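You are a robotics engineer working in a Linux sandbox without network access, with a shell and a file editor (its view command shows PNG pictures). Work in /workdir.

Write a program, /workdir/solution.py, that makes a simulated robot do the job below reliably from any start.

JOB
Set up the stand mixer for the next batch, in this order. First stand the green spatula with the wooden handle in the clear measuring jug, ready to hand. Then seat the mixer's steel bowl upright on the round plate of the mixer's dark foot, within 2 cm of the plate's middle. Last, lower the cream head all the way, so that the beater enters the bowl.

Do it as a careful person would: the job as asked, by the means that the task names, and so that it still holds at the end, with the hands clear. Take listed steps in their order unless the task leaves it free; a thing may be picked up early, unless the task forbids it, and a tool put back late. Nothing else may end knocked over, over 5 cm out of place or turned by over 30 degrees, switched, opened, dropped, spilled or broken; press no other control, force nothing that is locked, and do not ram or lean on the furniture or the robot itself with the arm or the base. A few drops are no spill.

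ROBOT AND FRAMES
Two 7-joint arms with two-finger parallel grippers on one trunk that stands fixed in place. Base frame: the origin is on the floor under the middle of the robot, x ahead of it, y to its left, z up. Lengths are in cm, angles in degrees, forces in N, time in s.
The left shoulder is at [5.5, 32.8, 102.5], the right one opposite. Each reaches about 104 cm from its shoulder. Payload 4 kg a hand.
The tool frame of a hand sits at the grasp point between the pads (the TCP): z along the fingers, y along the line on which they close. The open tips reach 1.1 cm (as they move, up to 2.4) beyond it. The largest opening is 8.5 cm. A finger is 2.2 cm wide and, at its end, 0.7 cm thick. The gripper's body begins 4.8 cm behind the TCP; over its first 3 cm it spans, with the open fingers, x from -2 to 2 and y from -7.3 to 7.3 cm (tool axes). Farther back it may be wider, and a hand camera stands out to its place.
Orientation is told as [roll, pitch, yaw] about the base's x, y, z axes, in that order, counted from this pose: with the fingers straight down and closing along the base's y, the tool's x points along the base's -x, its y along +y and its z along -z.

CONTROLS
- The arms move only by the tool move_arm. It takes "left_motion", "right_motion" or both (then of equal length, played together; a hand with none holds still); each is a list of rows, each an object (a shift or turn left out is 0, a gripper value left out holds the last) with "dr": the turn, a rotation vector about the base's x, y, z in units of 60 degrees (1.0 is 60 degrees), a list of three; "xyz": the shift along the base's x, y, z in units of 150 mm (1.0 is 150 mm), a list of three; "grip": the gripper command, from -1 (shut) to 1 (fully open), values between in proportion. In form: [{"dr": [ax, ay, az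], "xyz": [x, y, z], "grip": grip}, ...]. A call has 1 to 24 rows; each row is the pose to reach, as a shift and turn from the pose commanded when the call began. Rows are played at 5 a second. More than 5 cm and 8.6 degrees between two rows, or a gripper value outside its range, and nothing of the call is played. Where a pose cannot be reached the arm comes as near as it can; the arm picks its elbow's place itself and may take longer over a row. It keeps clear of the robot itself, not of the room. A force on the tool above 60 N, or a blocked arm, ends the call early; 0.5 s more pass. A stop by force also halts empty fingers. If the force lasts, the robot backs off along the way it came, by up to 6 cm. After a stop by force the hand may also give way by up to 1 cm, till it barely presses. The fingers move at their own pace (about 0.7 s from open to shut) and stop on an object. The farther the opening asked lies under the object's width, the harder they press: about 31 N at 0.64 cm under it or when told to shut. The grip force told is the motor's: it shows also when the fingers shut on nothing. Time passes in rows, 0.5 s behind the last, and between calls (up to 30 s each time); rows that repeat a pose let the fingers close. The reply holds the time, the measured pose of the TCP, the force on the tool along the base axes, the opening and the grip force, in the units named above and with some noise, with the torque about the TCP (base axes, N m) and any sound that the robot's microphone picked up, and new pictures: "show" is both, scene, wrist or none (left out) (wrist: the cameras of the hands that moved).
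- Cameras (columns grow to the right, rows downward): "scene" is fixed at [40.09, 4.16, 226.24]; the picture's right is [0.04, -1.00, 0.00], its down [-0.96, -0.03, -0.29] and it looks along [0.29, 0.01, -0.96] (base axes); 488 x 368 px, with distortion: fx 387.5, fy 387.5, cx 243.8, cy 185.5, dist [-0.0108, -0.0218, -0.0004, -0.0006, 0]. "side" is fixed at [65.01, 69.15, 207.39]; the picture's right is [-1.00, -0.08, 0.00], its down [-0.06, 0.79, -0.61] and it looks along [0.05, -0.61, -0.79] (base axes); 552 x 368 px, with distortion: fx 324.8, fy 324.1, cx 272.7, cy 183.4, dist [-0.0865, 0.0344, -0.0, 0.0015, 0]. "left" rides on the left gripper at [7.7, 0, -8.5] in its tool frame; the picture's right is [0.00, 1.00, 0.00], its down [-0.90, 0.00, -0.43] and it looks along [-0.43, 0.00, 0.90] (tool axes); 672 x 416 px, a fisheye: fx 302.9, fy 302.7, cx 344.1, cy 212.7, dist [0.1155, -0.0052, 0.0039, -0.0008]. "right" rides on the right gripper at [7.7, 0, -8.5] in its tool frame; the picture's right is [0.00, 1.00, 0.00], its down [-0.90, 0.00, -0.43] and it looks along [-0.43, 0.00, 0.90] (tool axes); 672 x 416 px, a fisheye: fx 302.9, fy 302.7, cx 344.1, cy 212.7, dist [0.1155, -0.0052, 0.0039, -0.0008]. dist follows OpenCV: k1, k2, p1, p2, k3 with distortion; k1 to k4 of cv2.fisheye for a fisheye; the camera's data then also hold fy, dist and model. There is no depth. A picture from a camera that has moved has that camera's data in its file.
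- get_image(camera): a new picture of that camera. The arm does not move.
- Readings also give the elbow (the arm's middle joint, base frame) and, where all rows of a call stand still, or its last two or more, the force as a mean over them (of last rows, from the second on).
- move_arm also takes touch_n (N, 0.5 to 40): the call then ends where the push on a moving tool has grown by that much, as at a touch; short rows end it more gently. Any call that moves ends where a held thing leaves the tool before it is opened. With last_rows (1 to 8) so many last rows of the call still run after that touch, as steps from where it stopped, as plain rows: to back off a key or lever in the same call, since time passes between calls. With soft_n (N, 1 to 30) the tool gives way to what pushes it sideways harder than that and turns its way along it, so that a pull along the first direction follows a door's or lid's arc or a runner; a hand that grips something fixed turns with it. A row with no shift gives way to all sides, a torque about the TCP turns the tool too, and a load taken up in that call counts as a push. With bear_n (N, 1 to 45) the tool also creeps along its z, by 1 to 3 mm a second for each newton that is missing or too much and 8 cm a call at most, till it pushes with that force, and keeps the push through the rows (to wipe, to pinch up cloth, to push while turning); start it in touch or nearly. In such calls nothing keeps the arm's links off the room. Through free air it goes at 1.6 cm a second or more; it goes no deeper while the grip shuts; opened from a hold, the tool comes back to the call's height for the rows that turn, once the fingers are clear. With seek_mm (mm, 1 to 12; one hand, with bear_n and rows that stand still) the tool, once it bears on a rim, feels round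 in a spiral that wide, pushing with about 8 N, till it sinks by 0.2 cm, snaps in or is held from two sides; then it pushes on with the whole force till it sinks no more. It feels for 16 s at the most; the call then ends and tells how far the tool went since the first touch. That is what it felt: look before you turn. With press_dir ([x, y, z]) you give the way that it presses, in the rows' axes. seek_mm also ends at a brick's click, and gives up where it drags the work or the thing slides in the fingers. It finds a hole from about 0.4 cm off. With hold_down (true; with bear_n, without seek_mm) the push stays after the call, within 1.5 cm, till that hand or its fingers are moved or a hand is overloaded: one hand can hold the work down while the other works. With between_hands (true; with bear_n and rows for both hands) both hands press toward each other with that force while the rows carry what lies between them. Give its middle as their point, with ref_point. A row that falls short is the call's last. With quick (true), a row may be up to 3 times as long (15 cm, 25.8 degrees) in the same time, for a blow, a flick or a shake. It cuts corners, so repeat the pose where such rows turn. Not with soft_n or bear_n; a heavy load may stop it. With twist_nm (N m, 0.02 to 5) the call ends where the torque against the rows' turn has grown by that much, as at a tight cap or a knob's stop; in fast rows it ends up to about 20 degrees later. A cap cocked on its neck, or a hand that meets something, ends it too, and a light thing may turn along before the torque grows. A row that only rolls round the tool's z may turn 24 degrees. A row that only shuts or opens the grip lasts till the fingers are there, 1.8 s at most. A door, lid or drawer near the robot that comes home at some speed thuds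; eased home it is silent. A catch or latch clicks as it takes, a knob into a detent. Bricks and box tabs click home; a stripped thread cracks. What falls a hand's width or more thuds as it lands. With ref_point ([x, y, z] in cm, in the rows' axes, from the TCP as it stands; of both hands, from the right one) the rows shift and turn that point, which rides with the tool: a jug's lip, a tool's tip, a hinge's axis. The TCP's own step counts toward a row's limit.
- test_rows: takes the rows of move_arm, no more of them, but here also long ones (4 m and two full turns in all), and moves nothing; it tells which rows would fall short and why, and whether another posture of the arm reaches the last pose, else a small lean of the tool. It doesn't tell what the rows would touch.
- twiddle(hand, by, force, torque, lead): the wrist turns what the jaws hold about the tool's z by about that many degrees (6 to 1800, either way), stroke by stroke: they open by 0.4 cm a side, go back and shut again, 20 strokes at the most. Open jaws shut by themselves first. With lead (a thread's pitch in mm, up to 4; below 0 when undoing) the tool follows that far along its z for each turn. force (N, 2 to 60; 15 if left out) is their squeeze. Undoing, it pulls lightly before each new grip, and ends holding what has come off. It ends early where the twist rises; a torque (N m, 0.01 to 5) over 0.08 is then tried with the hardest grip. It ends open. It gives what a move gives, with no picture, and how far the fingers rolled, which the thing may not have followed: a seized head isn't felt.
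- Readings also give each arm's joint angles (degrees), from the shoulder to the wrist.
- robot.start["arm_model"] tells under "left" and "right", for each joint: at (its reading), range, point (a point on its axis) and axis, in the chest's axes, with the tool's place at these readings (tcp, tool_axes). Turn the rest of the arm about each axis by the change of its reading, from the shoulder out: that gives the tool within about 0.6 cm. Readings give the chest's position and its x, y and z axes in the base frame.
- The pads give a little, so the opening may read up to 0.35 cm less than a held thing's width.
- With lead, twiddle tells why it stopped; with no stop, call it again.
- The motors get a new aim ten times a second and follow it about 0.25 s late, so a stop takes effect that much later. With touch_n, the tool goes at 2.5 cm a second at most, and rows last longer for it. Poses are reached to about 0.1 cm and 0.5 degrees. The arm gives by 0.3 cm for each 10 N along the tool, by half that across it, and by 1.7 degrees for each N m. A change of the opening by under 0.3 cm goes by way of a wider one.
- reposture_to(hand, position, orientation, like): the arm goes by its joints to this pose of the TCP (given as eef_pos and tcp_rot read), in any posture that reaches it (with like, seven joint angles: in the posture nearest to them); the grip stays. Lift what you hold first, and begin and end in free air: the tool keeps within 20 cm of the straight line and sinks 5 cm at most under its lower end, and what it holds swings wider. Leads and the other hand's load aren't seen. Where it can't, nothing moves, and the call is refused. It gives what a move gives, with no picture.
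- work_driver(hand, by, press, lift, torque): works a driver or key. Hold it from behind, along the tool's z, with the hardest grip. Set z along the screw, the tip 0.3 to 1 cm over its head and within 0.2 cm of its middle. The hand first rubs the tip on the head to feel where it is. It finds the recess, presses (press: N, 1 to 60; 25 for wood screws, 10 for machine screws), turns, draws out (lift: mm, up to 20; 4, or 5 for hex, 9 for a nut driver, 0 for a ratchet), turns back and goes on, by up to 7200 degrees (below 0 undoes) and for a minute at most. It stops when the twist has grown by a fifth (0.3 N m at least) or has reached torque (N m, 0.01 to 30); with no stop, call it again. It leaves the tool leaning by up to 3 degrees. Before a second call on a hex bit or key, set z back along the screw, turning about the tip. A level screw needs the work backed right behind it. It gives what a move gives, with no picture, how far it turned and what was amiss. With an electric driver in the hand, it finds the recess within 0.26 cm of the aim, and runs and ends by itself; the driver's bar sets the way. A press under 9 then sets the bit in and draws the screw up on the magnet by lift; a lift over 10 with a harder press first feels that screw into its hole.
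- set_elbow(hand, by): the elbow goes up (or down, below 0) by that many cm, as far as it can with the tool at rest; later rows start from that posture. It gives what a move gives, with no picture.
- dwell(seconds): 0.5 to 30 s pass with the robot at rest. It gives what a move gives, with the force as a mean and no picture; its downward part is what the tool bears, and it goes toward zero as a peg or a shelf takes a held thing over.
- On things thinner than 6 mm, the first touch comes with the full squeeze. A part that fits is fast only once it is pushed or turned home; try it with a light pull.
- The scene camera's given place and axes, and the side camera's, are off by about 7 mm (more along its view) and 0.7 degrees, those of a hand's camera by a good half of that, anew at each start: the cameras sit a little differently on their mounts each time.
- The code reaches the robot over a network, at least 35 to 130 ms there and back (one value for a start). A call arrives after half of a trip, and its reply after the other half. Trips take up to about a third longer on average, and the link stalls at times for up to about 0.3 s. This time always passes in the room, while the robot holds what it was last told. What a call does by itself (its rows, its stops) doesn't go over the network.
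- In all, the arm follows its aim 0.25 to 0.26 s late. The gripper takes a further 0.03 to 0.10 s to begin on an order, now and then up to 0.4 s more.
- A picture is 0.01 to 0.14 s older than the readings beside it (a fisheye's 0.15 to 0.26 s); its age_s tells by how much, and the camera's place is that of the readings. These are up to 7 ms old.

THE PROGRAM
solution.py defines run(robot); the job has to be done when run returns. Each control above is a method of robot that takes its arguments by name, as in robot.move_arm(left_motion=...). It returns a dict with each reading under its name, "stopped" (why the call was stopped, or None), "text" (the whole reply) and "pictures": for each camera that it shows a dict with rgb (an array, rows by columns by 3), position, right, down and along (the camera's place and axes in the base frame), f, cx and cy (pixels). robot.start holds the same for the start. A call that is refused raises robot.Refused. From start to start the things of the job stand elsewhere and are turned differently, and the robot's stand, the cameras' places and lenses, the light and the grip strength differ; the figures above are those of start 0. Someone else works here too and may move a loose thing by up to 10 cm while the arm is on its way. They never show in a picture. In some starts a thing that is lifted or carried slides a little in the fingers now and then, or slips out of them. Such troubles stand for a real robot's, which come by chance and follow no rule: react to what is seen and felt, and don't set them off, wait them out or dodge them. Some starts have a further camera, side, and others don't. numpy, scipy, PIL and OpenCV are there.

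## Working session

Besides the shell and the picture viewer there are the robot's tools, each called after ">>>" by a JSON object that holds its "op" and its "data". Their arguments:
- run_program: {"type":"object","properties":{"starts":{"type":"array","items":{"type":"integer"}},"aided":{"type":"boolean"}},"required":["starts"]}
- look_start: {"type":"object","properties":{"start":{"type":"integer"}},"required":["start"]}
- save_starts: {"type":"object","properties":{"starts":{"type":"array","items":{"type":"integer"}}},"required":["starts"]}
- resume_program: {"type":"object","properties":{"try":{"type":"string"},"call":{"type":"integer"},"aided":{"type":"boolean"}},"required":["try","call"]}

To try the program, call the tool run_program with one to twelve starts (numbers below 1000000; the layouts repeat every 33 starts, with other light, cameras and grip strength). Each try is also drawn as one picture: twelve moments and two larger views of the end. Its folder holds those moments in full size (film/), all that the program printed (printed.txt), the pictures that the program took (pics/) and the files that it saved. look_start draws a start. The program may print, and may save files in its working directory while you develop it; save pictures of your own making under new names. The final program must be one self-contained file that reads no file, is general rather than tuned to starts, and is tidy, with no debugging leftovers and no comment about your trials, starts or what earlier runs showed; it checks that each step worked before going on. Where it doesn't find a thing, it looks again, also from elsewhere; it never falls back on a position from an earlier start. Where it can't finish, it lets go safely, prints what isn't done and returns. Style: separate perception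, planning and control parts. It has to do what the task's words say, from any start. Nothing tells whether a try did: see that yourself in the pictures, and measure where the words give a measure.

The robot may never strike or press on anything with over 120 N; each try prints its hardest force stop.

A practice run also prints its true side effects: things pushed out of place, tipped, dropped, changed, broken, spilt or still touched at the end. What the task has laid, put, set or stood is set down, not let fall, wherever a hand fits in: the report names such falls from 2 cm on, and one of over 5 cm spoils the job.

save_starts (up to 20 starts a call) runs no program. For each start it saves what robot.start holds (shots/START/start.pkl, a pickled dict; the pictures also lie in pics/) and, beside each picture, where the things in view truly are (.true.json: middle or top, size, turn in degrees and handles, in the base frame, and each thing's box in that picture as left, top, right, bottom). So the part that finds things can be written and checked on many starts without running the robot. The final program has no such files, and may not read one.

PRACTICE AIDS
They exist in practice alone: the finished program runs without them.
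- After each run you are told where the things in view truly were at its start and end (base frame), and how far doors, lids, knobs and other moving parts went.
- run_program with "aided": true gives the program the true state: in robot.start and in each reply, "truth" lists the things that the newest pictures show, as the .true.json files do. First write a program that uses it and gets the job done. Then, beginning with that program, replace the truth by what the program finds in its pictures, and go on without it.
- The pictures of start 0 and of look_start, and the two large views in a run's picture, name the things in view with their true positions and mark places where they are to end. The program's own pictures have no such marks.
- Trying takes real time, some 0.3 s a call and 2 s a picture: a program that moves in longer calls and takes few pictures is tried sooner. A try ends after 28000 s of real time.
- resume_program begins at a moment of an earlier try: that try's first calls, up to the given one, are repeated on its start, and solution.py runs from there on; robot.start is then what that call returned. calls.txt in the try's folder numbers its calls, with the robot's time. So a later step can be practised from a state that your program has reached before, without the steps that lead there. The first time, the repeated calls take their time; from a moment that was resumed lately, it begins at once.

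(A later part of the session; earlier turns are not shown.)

```bash
cd /workdir; ls; ls src dev runs; wc -l src/*.py; cat src/10_geometry.py src/20_shapes.py src/30_models.py
```

```text
dev
pics
runs
shots
solution.py
src
start0
dev:
base.py
cam.py
ex1.py
ex2.py
ex3.py
ex4.py
ex5.py
g1.py
g2.py
g3.py
g4.py
k1.py
k2.py
kin0.py
lib.py
m0.png
m1.png
m2.png
m3.png
m_scene.png
m_side.png
mont.py
p1.py
room.py
summ.py
t.png
t2.png
t3.png
tile.py
truth.py
v1.py
v2.py
vis.py

runs:
003_start0
004_start0
005_start0
006_start0
007_start0

src:
10_geometry.py
20_shapes.py
30_models.py
32_view.py
34_search.py
40_kinematics.py
50_motion.py
55_plans.py
  125 src/10_geometry.py
   46 src/20_shapes.py
  114 src/30_models.py
  246 src/32_view.py
  166 src/34_search.py
  251 src/40_kinematics.py
  140 src/50_motion.py
  180 src/55_plans.py
 1268 total
"""Set up the stand mixer: spatula into the jug, bowl onto the plate, head down.

The file has five parts: geometry, the shapes of the things, perception, planning and control;
the job at the end ties them together. Lengths are in cm and angles in radians. A pose is a
4 x 4 matrix in the base frame, and most helpers also take stacks of poses.
"""
import itertools
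import warnings
from dataclasses import dataclass, field, replace
from functools import cached_property

import cv2
import numpy as np
from scipy import ndimage, optimize
from scipy.sparse.csgraph import dijkstra
from scipy.spatial import ConvexHull, cKDTree
from scipy.spatial.transform import Rotation

# ======================================================================================
# Geometry
# ======================================================================================

DEG = np.pi / 180
EX, EY, EZ = np.eye(3)
HANDS = ("left", "right")
inv = np.linalg.inv


def norm(v):
    return np.linalg.norm(v, axis=-1)


def unit(v):
    return v / (norm(v)[..., None] + 1e-12)


def vec(x, y, z):
    return np.stack(np.broadcast_arrays(x, y, z), -1).astype(float)


def heading(angle):
    return vec(np.cos(angle), np.sin(angle), 0)


def bearing(v):
    return np.arctan2(v[..., 1], v[..., 0])


def wrapped(angle):
    return (angle + np.pi) % (2 * np.pi) - np.pi


def shift(v):
    v = np.asarray(v, float)
    pose = np.tile(np.eye(4), v.shape[:-1] + (1, 1))
    pose[..., :3, 3] = v
    return pose


def spin(rotvec):
    rotvec = np.asarray(rotvec, float)
    pose = shift(np.zeros_like(rotvec))
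    pose[..., :3, :3] = Rotation.from_rotvec(rotvec.reshape(-1, 3)).as_matrix().reshape(
        rotvec.shape[:-1] + (3, 3))
    return pose


def about(axis, angle):
    return spin(np.multiply.outer(angle, axis))


def frame(place, z, x):
    """The pose at `place` whose z axis is `z` and whose x axis leans toward `x`."""
    place, z, x = np.broadcast_arrays(place, unit(z), x)
    y = unit(np.cross(z, x))
    pose = shift(place)
    pose[..., :3, :3] = np.stack([np.cross(y, z), y, z], -1)
    return pose


def origin(pose):
    return pose[..., :3, 3]


def yaw_of(pose):
    return bearing(pose[..., :3, 0])


def carry(pose, points):
    """Points of a pose's own frame, in the outer frame."""
    points = np.asarray(points, float)
    if points.ndim == 1:
        return pose[..., :3, :3] @ points + origin(pose)
    return points @ np.swapaxes(pose[..., :3, :3], -1, -2) + origin(pose)[..., None, :]


def difference(start, goal):
    """The shift and the rotation vector that take one pose to another, in the outer axes."""
    turn = goal[..., :3, :3] @ np.swapaxes(start[..., :3, :3], -1, -2)
    rotvec = Rotation.from_matrix(turn.reshape(-1, 3, 3)).as_rotvec()
    return origin(goal) - origin(start), rotvec.reshape(turn.shape[:-1])


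def nudged(pose, move, rotvec):
    """The pose shifted, and turned about its own origin, in the outer axes."""
    return shift(origin(pose) + move) @ spin(rotvec) @ shift(-origin(pose)) @ pose


def between(start, goal, part):
    move, rotvec = difference(start, goal)
    return nudged(start, move * part, rotvec * part)


def apart(a, b):
    """The distance between two places, seen from above."""
    return norm((a - b)[..., :2])


def grid(*axes):
    """Every combination of the given values, as one flat array for each axis."""
    return [a.ravel() for a in np.meshgrid(*axes, indexing="ij")]


def circle(radius, height, count=48):
    return heading(np.linspace(0, 2 * np.pi, count + 1)) * radius + EZ * height


# ======================================================================================
# Shapes of the things
# ======================================================================================

WORKTOP = 90.0

# Mixer: the origin is on the worktop under the plate's middle, x points to the column.
PLATE_RADIUS, PLATE_TOP = 5.4, 4.05
HINGE = vec(20.4, 0, 23.2)
HEAD_RAISED = 50 * DEG
# Head: the origin is on the hinge, with the mixer's axes when it is down.
BAR = vec(-30.2, 0, 5.6)
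BAR_HALF = 3.2

# Bowl and jug: the origin is under the middle, x points to the handle.
BOWL_RADIUS, BOWL_HEIGHT = 9.9, 15.0
JUG_RADIUS, JUG_HEIGHT = 5.75, 14.5
JUG_RING, JUG_FLOOR = 3.95, 0.4

# Spatula: the origin is in its middle, x points to the blade's tip, z out of its flat side.
SPATULA_HALF, SPATULA_MID = 13.3, 0.65
SPATULA_TIP = EX * SPATULA_HALF


def standing(x, y, yaw=0.0, height=0.0):
    """The pose of a thing that stands level on, or `height` over, the worktop."""
    return shift(vec(x, y, WORKTOP + height)) @ about(EZ, yaw)


def head_pose(mixer, angle):
    return mixer @ shift(HINGE) @ about(EY, angle)


@dataclass
class Scene:
    """What is known of the workplace. None stands for a thing that hasn't been found."""
    mixer: np.ndarray = None
    head_angle: float = HEAD_RAISED
    bowl: np.ndarray = None
    jug: np.ndarray = None
    jug_handles: np.ndarray = field(default_factory=lambda: np.arange(0, 360, 20) * DEG)
    spatula: np.ndarray = None
    bag: np.ndarray = None
    edge: np.ndarray = None     # on the worktop's front edge, x pointing across the worktop


# ======================================================================================
# Perception: how the things look
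# ======================================================================================

AROUND = unit(np.array([side for side in itertools.product((-1, 0, 1), repeat=3) if any(side)]))


class Body:
    """A convex piece of a thing, whose silhouette shows as an edge of the given look."""

    def __init__(self, points, look, clear=False, pose=np.eye(4)):
        self.look, self.clear, self.window = look, clear, None
        self.points = carry(pose, points[ConvexHull(points).vertices])
        sides = AROUND @ pose[:3, :3].T
        self.planes = np.c_[sides, -(self.points @ sides.T).max(0)]

    def curve(self, eye):
        """The silhouette seen from `eye`, counterclockwise."""
        towards = unit(self.points - eye)
        ahead = towards.mean(0)
        seen = towards @ frame(eye, ahead, np.roll(ahead, 1) * [1, -1, 1] + 0.01)[:3, :3]
        if seen[:, 2].min() < 0.05:
            return self.points[:0]
        order = ConvexHull(seen[:, :2] / seen[:, 2:]).vertices[::-1]
        return self.points[np.r_[order, order[0]]]

    def blocks(self, eye, points):
        """Whether the piece stands between the eye and each of the points."""
        at_eye = self.planes[:, :3] @ eye + self.planes[:, 3] + 0.45
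        at_point = points @ self.planes[:, :3].T + self.planes[:, 3] + 0.45
        crossing = at_eye / (at_eye - at_point + 1e-9)
        enters = np.where(at_eye > 0, np.where(at_point < 0, crossing, 2), 0).max(1)
        leaves = np.where((at_eye <= 0) & (at_point > 0), crossing, 1).min(1)
        return enters < leaves


@dataclass
class Ring:
    """A level circle on a thing; with `window`, it shows only through that other ring."""
    radius: float
    height: float
    look: str
    window: "Ring" = None
    clear = True

    def curve(self, eye):
        return circle(self.radius, self.height)

    def lets_see(self, eye, points):
        part = (self.height - points[:, 2:]) / (eye[2] - points[:, 2:])
        return (eye[2] > self.height) & (norm((points + (eye - points) * part)[:, :2]) < self.radius - 0.3)


def rounded(corners, radius):
    """Points on a solid that is grown by `radius` from the given corners."""
    return (np.array(corners, float)[:, None] + radius * AROUND).reshape(-1, 3)


def prism(profile, half_width):
    """The corners of a solid with this (x, z) profile."""
    return [(x, y, z) for x, z in profile for y in (-half_width, half_width)]


def slab(outline, half_thickness):
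    """The corners of a flat piece with this (x, half width) outline."""
    return np.array([(x, side * y, z) for x, y in outline for side in (-1, 1)
                     for z in (-half_thickness, half_thickness)])


def revolved(profile, count=32):
    return np.vstack([circle(radius, height, count) for radius, height in profile])


def mixer_base():
    corners = [(x, y, 0) for x in (-7.9, 19.2) for y in (-8.4, 8.4)]
    foot = np.vstack([revolved([(2.6, 0.2), (3.2, 1.0), (3.2, 2.4), (2.8, 3.3), (1.8, 3.7)], 16) + corner
                      for corner in corners])
    column = rounded(prism([(13.5, 2), (21, 2), (21, 21.6), (13.5, 21.6)], 4.4), 1.0)
    return [Body(foot, "dark"), Body(column, "dark"), Ring(PLATE_RADIUS, PLATE_TOP, "bright")]


def mixer_head(pose=np.eye(4)):
    housing = rounded(prism([(1.5, 1), (-26.5, 1), (-26.5, 6.0), (-21.2, 10.3), (1.5, 10.3)], 5.2), 1.0)
    hub = revolved([(4.3, -2.2), (4.3, -0.1)], 24) - EX * 20.4
    bar = rounded([BAR - EY * BAR_HALF, BAR + EY * BAR_HALF], 0.55)
    return [Body(housing, "cream", pose=pose), Body(hub, "dark", pose=pose), Body(bar, "dark", pose=pose)]


RIM = Ring(BOWL_RADIUS, BOWL_HEIGHT, "line")
MODELS = {
    "mixer": mixer_base() + mixer_head(head_pose(np.eye(4), HEAD_RAISED)),
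    "base": mixer_base(),
    "head": mixer_head(),
    "bowl": [RIM, Ring(4.0, 0.9, "line", RIM),
             Body(revolved([(4.5, 0), (7.0, 2.0), (8.5, 4.2), (9.4, 7.0), (9.8, 10), (BOWL_RADIUS, BOWL_HEIGHT)]),
                  "step")],
    "jug": [Ring(JUG_RING, JUG_FLOOR, "thread"), Ring(JUG_RADIUS, JUG_HEIGHT, "faint"),
            Body(revolved([(4.6, 0.1), (JUG_RADIUS, JUG_HEIGHT)]), "faint", clear=True)],
    "spatula": [Body(slab([(3.3, 1.1), (4.6, 2.0), (6.4, 2.6), (12.5, 2.7), (13.3, 1.6)], 0.3), "green", True),
                Body(slab([(-13.3, 0.3), (-12.9, 0.7), (-12, 0.9), (3.3, 0.7)], 0.45), "brown", True)],
    "bag": [Body(np.array(prism([(-6.8, 0), (6.8, 0), (6.8, 29.6), (-6.8, 29.6)], 12.8)), "brown")],
}


def finger_pieces(opening):
    """Convex pieces, in the tool frame, that cover the fingers as the hand's camera sees them."""
    half, tip = opening / 2, finger_reach(opening)
    pad = [(half, tip), (half + 0.8, tip), (half + 1.5, tip - 3), (half, tip - 4.5)]
    links = [(half + 0.2, tip - 4.6), (half + 2.6, tip - 4.9), (half / 2 + 4, -7), (half / 2 + 4, -9.5), (0.6, -9.5)]
    pieces = [np.array([(x * depth, side * y, z) for y, z in outline for x in (-1, 1)])
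              for outline, depth in ((pad, 1.1), (links, 1.6)) for side in (-1, 1)]
    return pieces + [np.array([(x, y, z) for x in (-2, 2) for y in (-4, 4) for z in (-6.4, -9)])]
```

```bash
cd /workdir; cat src/32_view.py src/34_search.py
```

```text
# ======================================================================================
# Perception: pictures
# ======================================================================================

def sample(image, pixels):
    """The image's values at a two-dimensional array of pixel places."""
    pixels = pixels.astype(np.float32)
    return cv2.remap(image, pixels[..., 0], pixels[..., 1], cv2.INTER_LINEAR, borderMode=cv2.BORDER_REPLICATE)


class View:
    """One picture, with its camera's data and a mask of the pixels that the robot doesn't hide."""

    def __init__(self, camera, picture, arm_balls, opening=None):
        self.camera, self.picture = camera, picture
        self.nominal = frame(np.array(picture["position"]), np.array(picture["along"]), np.array(picture["right"]))
        rgb = np.asarray(picture["rgb"], np.float32)
        red, green, blue = np.moveaxis(np.log(cv2.GaussianBlur(rgb, (0, 0), 0.9) + 12), -1, 0)
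        over_red, over_blue = green - red, green - blue
        over_red, over_blue = over_red - np.median(over_red), over_blue - np.median(over_blue)
        self.light = np.log(cv2.GaussianBlur(rgb.mean(-1), (0, 0), 0.6) + 12)
        self.green = np.clip(np.minimum(over_red, over_blue), 0, 0.35)
        self.brown = np.clip(np.minimum(-1.5 * over_red, over_blue), 0, 0.4)
        self.yellow = np.clip(over_blue - over_red / 2, -0.2, 0.3)
        self.colourful = np.maximum(np.abs(over_red), np.abs(over_blue))
        self.free = self.unhidden(arm_balls, opening)

    def project(self, local):
        """Pixels for points in the camera's frame."""
        data = self.picture
        k, (x, y, z) = data["dist"], np.moveaxis(local, -1, 0)
        if data["model"] == "fisheye":
            r = np.hypot(x, y) + 1e-9
            t = np.minimum(np.arctan2(r, z), 1.5)
            scale = t * np.polyval([k[3], k[2], k[1], k[0], 1], t * t) / r
            x, y = x * scale, y * scale
        else:
            x, y = x / np.maximum(z, 1), y / np.maximum(z, 1)
            r2 = np.minimum(x * x + y * y, 1.6)
            scale = np.polyval([k[4], k[1], k[0], 1], r2)
            x, y = (x * scale + 2 * k[2] * x * y + k[3] * (r2 + 2 * x * x),
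                    y * scale + 2 * k[3] * x * y + k[2] * (r2 + 2 * y * y))
        return np.stack([data["f"] * x + data["cx"], data["fy"] * y + data["cy"]], -1)

    def unhidden(self, arm_balls, opening):
        hidden = np.zeros(self.light.shape, np.uint8)
        pieces = [carry(inv(self.nominal), rounded([ball[:3]], ball[3])) for ball in arm_balls]
        pieces = [piece for piece in pieces if piece[:, 2].min() > 1]
        if opening is not None:
            to_camera = inv(shift(LENS) @ about(EY, -LENS_TILT) @ about(EZ, np.pi / 2))
            pieces += [carry(to_camera, np.vstack([piece, (piece + np.roll(piece, 2, 0)) / 2]))
                       for piece in finger_pieces(opening)]
        for piece in pieces:
            cv2.fillConvexPoly(hidden, cv2.convexHull(self.project(piece).clip(-3000, 3000).astype(np.int32)), 1)
        hidden = cv2.dilate(hidden, np.ones((3, 3) if opening is None else (17, 17), np.uint8))
        if opening is not None:
            column, row = np.meshgrid(*map(np.arange, hidden.shape[::-1]))
            hidden[np.hypot(column - self.picture["cx"], row - self.picture["cy"]) > 1.2 * self.picture["f"]] = 1
        return np.pad(1.0 - hidden[2:-2, 2:-2], 2).astype(np.float32)

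    @cached_property
    def dark(self):
        """From -1 to 1: how much each pixel looks like the mixer's dark parts."""
        return np.clip((np.median(self.light[self.free > 0]) - 0.42 - self.light) / 0.2, -1, 1)

    def strength(self, look, pixels):
        """How much each step along each row of pixels, from inside to outside, looks like that edge."""
        def rise(image):
            profile = sample(image, pixels)
            return np.roll(profile, -1, 1) - np.roll(profile, 1, 1)

        def crest():
            profile = sample(self.light, pixels)
            return 2 * profile - np.roll(profile, -2, 1) - np.roll(profile, 2, 1)
        contrast = {
            "dark": lambda: rise(self.light) / 0.15,
            "bright": lambda: -rise(self.light) / 0.15,
            "step": lambda: np.abs(rise(self.light)) / 0.08,
            "cream": lambda: np.hypot(rise(self.light), 3 * rise(self.yellow)) / 0.12,
            "green": lambda: -rise(self.green) / 0.08,
            "brown": lambda: -rise(self.brown) / 0.08,
            "line": lambda: np.hypot(rise(self.light), crest()) / 0.1,
            "thread": lambda: np.abs(crest()) / 0.08,
            "faint": lambda: np.hypot(rise(self.light), 0.7 * crest()) / 0.04,
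        }[look]()
        return np.maximum(contrast, 0)


@dataclass
class Edges:
    """Points of a thing's outline in one view, and the edges found across the outline there."""
    camera: str
    slopes: np.ndarray      # pixels that a point goes outward, by the thing's pose and the camera's
    offsets: np.ndarray     # pixels from each point to its edge
    weights: np.ndarray
    scale: np.ndarray       # pixels in a centimetre
    support: np.ndarray     # how much more of an edge there is at each point than beside it
    part: np.ndarray


def outline(view, eye, pose, model, blockers):
    """The thing's visible outline: points and directions in its own frame, and their pieces' numbers."""
    local_eye, found = carry(inv(pose), origin(eye)), []
    spacing = max(0.4, 3 * norm(local_eye) / view.picture["f"])
    for number, piece in enumerate(model):
        curve = piece.curve(local_eye)
        if len(curve) < 2:
            continue
        run = np.r_[0, np.cumsum(norm(np.diff(curve, axis=0)))]
        at = np.arange(spacing / 2, run[-1], spacing)
        index = np.searchsorted(run, at) - 1
        along = unit(curve[index + 1] - curve[index])
        points = curve[index] + along * (at - run[index])[:, None]
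        seen = np.ones(len(points), bool)
        if piece.window:
            seen = piece.window.lets_see(local_eye, points)
        others = [] if piece.window else [(pose, other) for other in model if other is not piece]
        for place, other in others + blockers:
            if not other.clear:
                seen &= ~other.blocks(carry(inv(place), origin(eye)), carry(inv(place) @ pose, points))
        found.append(np.c_[points, along, np.full(len(points), number)][seen])
    found = np.vstack(found + [np.empty((0, 7))])
    return found[:, :3], found[:, 3:6], found[:, 6].astype(int)


def find_edges(view, eye, pose, model, blockers, reach):
    """Look for the thing's edges within about `reach` cm of where this pose puts them."""
    points, along, part = outline(view, eye, pose, model, blockers)
    relative = inv(eye) @ pose
    local = carry(relative, points)
    pixels = view.project(local)
    seen = (sample(view.free, pixels[None])[0] > 0.5) & (local[:, 2] > 2) if len(points) else np.zeros(0, bool)
    if seen.sum() < 6:
        return None
    points, along, part, local, pixels = (values[seen] for values in (points, along, part, local, pixels))
    jacobian = np.stack([view.project(local + 0.01 * axis) - pixels for axis in np.eye(3)], -1) / 0.01
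    tangent = unit((jacobian @ (along @ relative[:3, :3].T)[..., None])[..., 0])
    normal = tangent[:, ::-1] * [-1, 1]
    outward = (normal[:, None] @ jacobian)[:, 0]
    own = outward @ relative[:3, :3]
    slopes = np.c_[own, np.cross(points, own), -outward, -np.cross(local, outward)]

    scale = view.picture["f"] / norm(local)
    width = np.maximum(reach * scale, 1.5)
    steps = np.arange(-int(2 * width.max()) - 9, int(2 * width.max()) + 10)
    rows = pixels[:, None] + steps[:, None] * normal[:, None]
    strength = np.zeros(rows.shape[:2])
    for number in np.unique(part):
        here = part == number
        strength[here] = np.mean([view.strength(model[number].look, rows[here] + aside * tangent[here, None])
                                  for aside in (-1, 0, 1)], 0)
    strength[:, :2] = strength[:, -2:] = 0
    strength *= sample(view.free, rows)
    before, after = np.roll(strength, 1, 1), np.roll(strength, -1, 1)
    peaks = np.where((strength >= before) & (strength > after), strength ** 2 / (1 + strength ** 2), 0)
    best = (peaks * np.exp(-0.5 * (steps / width[:, None]) ** 2)).argmax(1)
    at = np.arange(len(best)), best
    offsets = steps[best] + 0.5 * (after - before)[at] / (2 * strength - before - after + 1e-6)[at]

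    near = np.maximum(1.3, 0.15 * scale)[:, None]
    on, *beside = ((peaks * np.exp(-0.5 * ((steps - centre * near) / near) ** 2)).max(1) for centre in (0, -4, 4))
    return Edges(view.camera, slopes, offsets.clip(steps[0], steps[-1]), peaks[at], scale,
                 on - np.mean(beside, 0), part)


# ======================================================================================
# Perception: what is believed
# ======================================================================================

CAMERAS = ("scene", "side") + HANDS
SLOTS = {name: slice(6 * i, 6 * i + 6) for i, name in enumerate(CAMERAS + tuple(MODELS))}
LOOSE = np.array([4, 4, 0.1, 0.2 * DEG, 0.2 * DEG, 15 * DEG])
NUDGED = np.array([0.15, 0.15, 0, 0, 0, 0.2 * DEG])


@dataclass
class Belief:
    """The poses of the things and the errors of the cameras' mounts, with their joint covariance."""
    poses: dict
    covariance: np.ndarray

    @classmethod
    def initial(cls):
        fixed, riding = [0.6, 0.6, 1.2] + [0.6 * DEG] * 3, [0.3, 0.3, 0.5] + [0.35 * DEG] * 3
        spreads = np.concatenate([fixed, fixed, riding, riding] + [LOOSE] * len(MODELS))
        return cls({camera: np.eye(4) for camera in CAMERAS}, np.diag(spreads ** 2))

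    def eye(self, view):
        return view.nominal @ self.poses[view.camera]

    def placing(self, name, pose, spread=LOOSE, pivot=None):
        """The belief with this thing put anew, loose by `spread` in its own frame or the pivot's."""
        lever = np.eye(4) if pivot is None else inv(pose) @ pivot
        turn = lever[:3, :3]
        mapping = np.block([[turn, np.cross(origin(lever), turn.T).T], [np.zeros((3, 3)), turn]])
        covariance, slot = self.covariance.copy(), SLOTS[name]
        covariance[slot], covariance[:, slot] = 0, 0
        covariance[slot, slot] = mapping @ np.diag(np.square(spread)) @ mapping.T
        return Belief({**self.poses, name: pose}, covariance)

    def loosened(self, name, spread):
        covariance = self.covariance.copy()
        covariance[SLOTS[name], SLOTS[name]] += np.diag(np.square(spread))
        return Belief(self.poses, covariance)

    def without(self, name):
        return Belief({key: pose for key, pose in self.poses.items() if key != name}, self.covariance)

    def doubt(self, name):
        """The spread of a thing's place in cm."""
        return np.sqrt(np.trace(self.covariance[SLOTS[name], SLOTS[name]][:2, :2]))

    def blockers(self, name):
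        return [(pose, piece) for other, pose in self.poses.items() if other != name
                for piece in MODELS.get(other, ()) if not piece.clear]

    def edges(self, name, views, reach):
        found = [find_edges(view, self.eye(view), self.poses[name], MODELS[name], self.blockers(name), reach)
                 for view in views]
        return [edges for edges in found if edges]

    def fitted(self, name, views, reaches=(1.6, 1.0, 0.6, 0.3, 0.2)):
        """The belief after drawing the thing's outline onto the edges of the views."""
        prior, state, now = inv(self.covariance), np.zeros(len(self.covariance)), self
        for reach in reaches:
            rows, offsets, weights, scales = [np.empty((0, len(state)))], [[]], [[]], [[]]
            for edges in now.edges(name, views, reach):
                row = np.zeros((len(edges.slopes), len(state)))
                row[:, SLOTS[name]], row[:, SLOTS[edges.camera]] = edges.slopes[:, :6], edges.slopes[:, 6:]
                error = np.hypot(0.6, (0.05 + 0.25 * reach) * edges.scale)
                rows.append(row)
                offsets.append(edges.offsets)
                weights.append(edges.weights * min(1, 40 / len(row)) / error ** 2)
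                scales.append(np.maximum(0.5 * reach * edges.scale, 1))
            rows, offsets, weights, scales = map(np.concatenate, (rows, offsets, weights, scales))
            step = np.zeros_like(state)
            for widening in (3, 1.5, 1):
                robust = weights / (1 + ((offsets - rows @ step) / (scales * widening)) ** 2)
                information = prior + rows.T @ (rows * robust[:, None])
                step = np.linalg.solve(information, rows.T @ (robust * offsets) - prior @ state)
            state = state + step
            now = Belief({key: pose @ shift(state[SLOTS[key]][:3]) @ spin(state[SLOTS[key]][3:])
                          for key, pose in self.poses.items()}, inv(information))
        return now


# ======================================================================================
# Perception: searching
# ======================================================================================

@dataclass
class Patch:
    """A rectangle of places on the worktop, on which pictures are laid out flat."""
    low: np.ndarray
    high: np.ndarray
    step: float
    border: float       # the maps reach this much farther than the places

    def places(self, height=0.0, padded=False):
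        pad = self.pad if padded else 0
        x, y = (low + self.step * np.arange(-pad, int((high - low) / self.step) + pad)
                for low, high in zip(self.low[:2], self.high[:2]))
        return vec(x[:, None], y, WORKTOP + height)

    @property
    def pad(self):
        return int(self.border / self.step) + 1

    def flatten(self, belief, name, view, image, height):
        """The image as it lies at this height, and where that level is in plain view."""
        eye, places = belief.eye(view), self.places(height, padded=True)
        local = (places - origin(eye)) @ eye[:3, :3]
        pixels = view.project(local)
        stride = max(1, int(1 / self.step))
        coarse = places[::stride, ::stride]
        seen = (sample(view.free, pixels) * (local[..., 2] > 2))[::stride, ::stride] > 0.5
        for pose, piece in belief.blockers(name):
            seen[seen] = ~piece.blocks(carry(inv(pose), origin(eye)), carry(inv(pose), coarse[seen]))
        seen = np.kron(seen, np.ones((stride, stride), np.float32))[:len(places), :places.shape[1]]
        return sample(image, pixels), seen

    def offset(self, padded, point):
        """For each place, the map's value at that offset from it."""
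        i, j = self.pad + np.round(point[:2] / self.step).astype(int)
        return padded[i:len(padded) + i - 2 * self.pad, j:padded.shape[1] + j - 2 * self.pad]

    def peaks(self, score, count, radius=3.0):
        """Indices of the best local maxima."""
        top = np.argwhere((score == ndimage.maximum_filter(score, int(2 * radius / self.step) + 1)) & (score > 0))
        return [tuple(index) for index in top[np.argsort(-score[tuple(top.T)])[:count]]]


def frame_points(low, high, height, spacing=4.0):
    """Points along the sides of a level rectangle."""
    corners = np.array([low, (high[0], low[1]), high, (low[0], high[1]), low], float)
    points = np.vstack([np.linspace(a, b, max(int(norm(b - a) / spacing), 1), endpoint=False)
                        for a, b in zip(corners, corners[1:])])
    return vec(*points.T, height)


def greenness(view):
    return np.clip(view.green / 0.1 - 1, -1, 1)


def brownness(view):
    return np.clip(view.brown / 0.12 - 1, -1, 1)


def darkness(view):
    return view.dark


# Points of a thing, the colour that they should have (or lack, with a weight below 0), and a weight.
PATTERNS = {
    "mixer": [(frame_points((-9, -9.5), (20, 9.5), 3), darkness, 1.0),
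              (frame_points((-14, -14.5), (25.5, 14.5), 1), darkness, -1.0),
              (frame_points((-2, -2), (2, 2), 3), darkness, -0.15),
              (frame_points((15, -2), (19, 2), 14), darkness, 0.2),
              (frame_points((15, -3), (21, 3), 33), darkness, -0.3),
              (frame_points((7, -3), (13, 3), 43), darkness, -0.3)],
    "spatula": [(frame_points((6, -1.5), (12, 1.5), 0.6, 1.5), greenness, 1.0),
                (frame_points((1, -4.5), (15.5, 4.5), 0.6, 3), greenness, -0.5),
                (vec(np.arange(-12, 2.5, 1.5), 0, 0.6), brownness, 0.8),
                (frame_points((-15.5, -2.8), (1, 2.8), 0.6, 3), brownness, -0.3)],
    "bag": [(frame_points((-5.5, -11.5), (5.5, 11.5), height), brownness, 0.5) for height in (2, 28)]
           + [(frame_points((-10, -16), (10, 16), height), brownness, -0.15) for height in (2, 28)],
}


def pattern_votes(belief, name, views, low, high, count):
    """Poses at which the views show the thing's pattern of colours, the best first, with their scores."""
    patch = Patch(low, high, 0.75 if name == "spatula" else 1.25, 32)
    maps = {}
    for points, colour, _ in PATTERNS[name]:
        if (colour, points[0, 2]) not in maps:
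            flats = [patch.flatten(belief, name, view, colour(view), points[0, 2]) for view in views]
            seen = sum(seen for _, seen in flats)
            maps[colour, points[0, 2]] = ((sum(flat * seen for flat, seen in flats) - 0.2 * (seen == 0))
                                          / np.maximum(seen, 1)).astype(np.float32)
    yaws = np.arange(0, 360, 6) * DEG
    scores = np.array([sum(weight / len(points) * sum(patch.offset(maps[colour, points[0, 2]], point)
                                                      for point in carry(about(EZ, yaw), points))
                           for points, colour, weight in PATTERNS[name]) for yaw in yaws])
    scores /= sum(abs(weight) for _, _, weight in PATTERNS[name])
    places, score = patch.places(SPATULA_MID if name == "spatula" else 0), scores.max(0)
    score[norm(places[..., :2]) < 38] = 0
    return [(shift(places[at]) @ about(EZ, yaws[scores[(slice(None), *at)].argmax()]), score[at])
            for at in patch.peaks(score, count)]


def ring_map(patch, belief, name, view, ring):
    """For each place, how clearly the view shows this ring of a thing that stands there."""
    blur = 0.4 * patch.step * view.picture["f"] / norm(origin(view.nominal) - (patch.low + patch.high) / 2)
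    flat, seen = patch.flatten(belief, name, view, cv2.GaussianBlur(view.light, (0, 0), max(blur, 0.1)), ring.height)
    dx, dy, dxx, dxy, dyy = (ndimage.gaussian_filter(flat, 1.0, order)
                             for order in ((1, 0), (0, 1), (2, 0), (1, 1), (0, 2)))
    slope = 0 if ring.look == "thread" else 0.7
    energy = slope * (dx * dx + dy * dy) + dxx * dxx + dyy * dyy
    floor = 0.5 * cv2.GaussianBlur(energy, (0, 0), 1.5 / patch.step) + 0.006 ** 2
    crossing = []
    for c, s, _ in heading(np.arange(12) * 15 * DEG):
        power = slope * (c * dx + s * dy) ** 2 + (c * c * dxx + 2 * c * s * dxy + s * s * dyy) ** 2
        crossing.append(power / (power + floor) * seen)
    total = 0
    for step in range(48):
        sector = (step + 1) // 2
        point = heading(step * 7.5 * DEG) * ring.radius
        total = total + patch.offset(crossing[sector % 12], point) - patch.offset(crossing[(sector + 6) % 12], point)
    return total / 48


def ring_votes(belief, name, views, low, high, count, height=0.0):
    """Poses at which the views show the rings of the bowl or the jug, the best first, with their scores."""
    patch = Patch(low, high, 0.3 if name == "jug" else 0.5, 11)
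    rings = [replace(piece, height=piece.height + height) for piece in MODELS[name] if isinstance(piece, Ring)]
    places, score = patch.places(height), 0
    for view in views:
        first, second = (ring_map(patch, belief, name, view, ring) for ring in rings)
        here = ndimage.maximum_filter(first + 0.7 * ndimage.maximum_filter(second, 3), 3)
        score = score + np.maximum(here, 0) ** 2
    score = np.sqrt(score)
    for other, radius in (("bowl", 13), ("mixer", 14)):
        if other != name and other in belief.poses and not height:
            score[apart(places, origin(belief.poses[other])) < radius] = 0
    score[norm(places[..., :2]) < 38] = 0
    return [(shift(places[at]), score[at]) for at in patch.peaks(score, count)]


def front_edge(belief, views):
    """The worktop's front edge: the clearest long line that has the things behind it."""
    things = np.array([origin(belief.poses[name]) for name in ("mixer", "bowl", "jug") if name in belief.poses])
    middle = things[0]
    patch = Patch(middle - 90, middle + 90, 0.6, 0)
    flats = [patch.flatten(belief, "", view, view.light, 0) for view in views]
    slopes = [(*(ndimage.gaussian_filter(flat, 1.2, order) for order in ((1, 0), (0, 1))), seen)
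              for flat, seen in flats]
    corner, best = patch.places(padded=True)[0, 0], (-np.inf, None)
    for yaw in bearing(middle) + np.arange(-60, 61, 1.5) * DEG:
        across, along = heading(yaw), heading(yaw + np.pi / 2)
        depths = np.arange(36, max((things @ across).min() - 4, 37), 0.6)
        line = depths[:, None, None] * across + (middle @ along + np.arange(-55, 56, 2))[:, None] * along
        cells = (line - corner)[..., 1::-1] / patch.step
        score = 0
        for dx, dy, seen in slopes:
            step, cross = (sample((dx * v[0] + dy * v[1]).astype(np.float32), cells) for v in (across, along))
            clear = (np.tanh(np.abs(step) / 0.03) - np.tanh(np.abs(cross) / 0.03)) * sample(seen, cells)
            score = score + ndimage.maximum_filter1d(clear.mean(1), 3)
        if score.max() > best[0]:
            best = score.max(), standing(*(across * depths[score.argmax()])[:2], yaw)
    return best[1]
```

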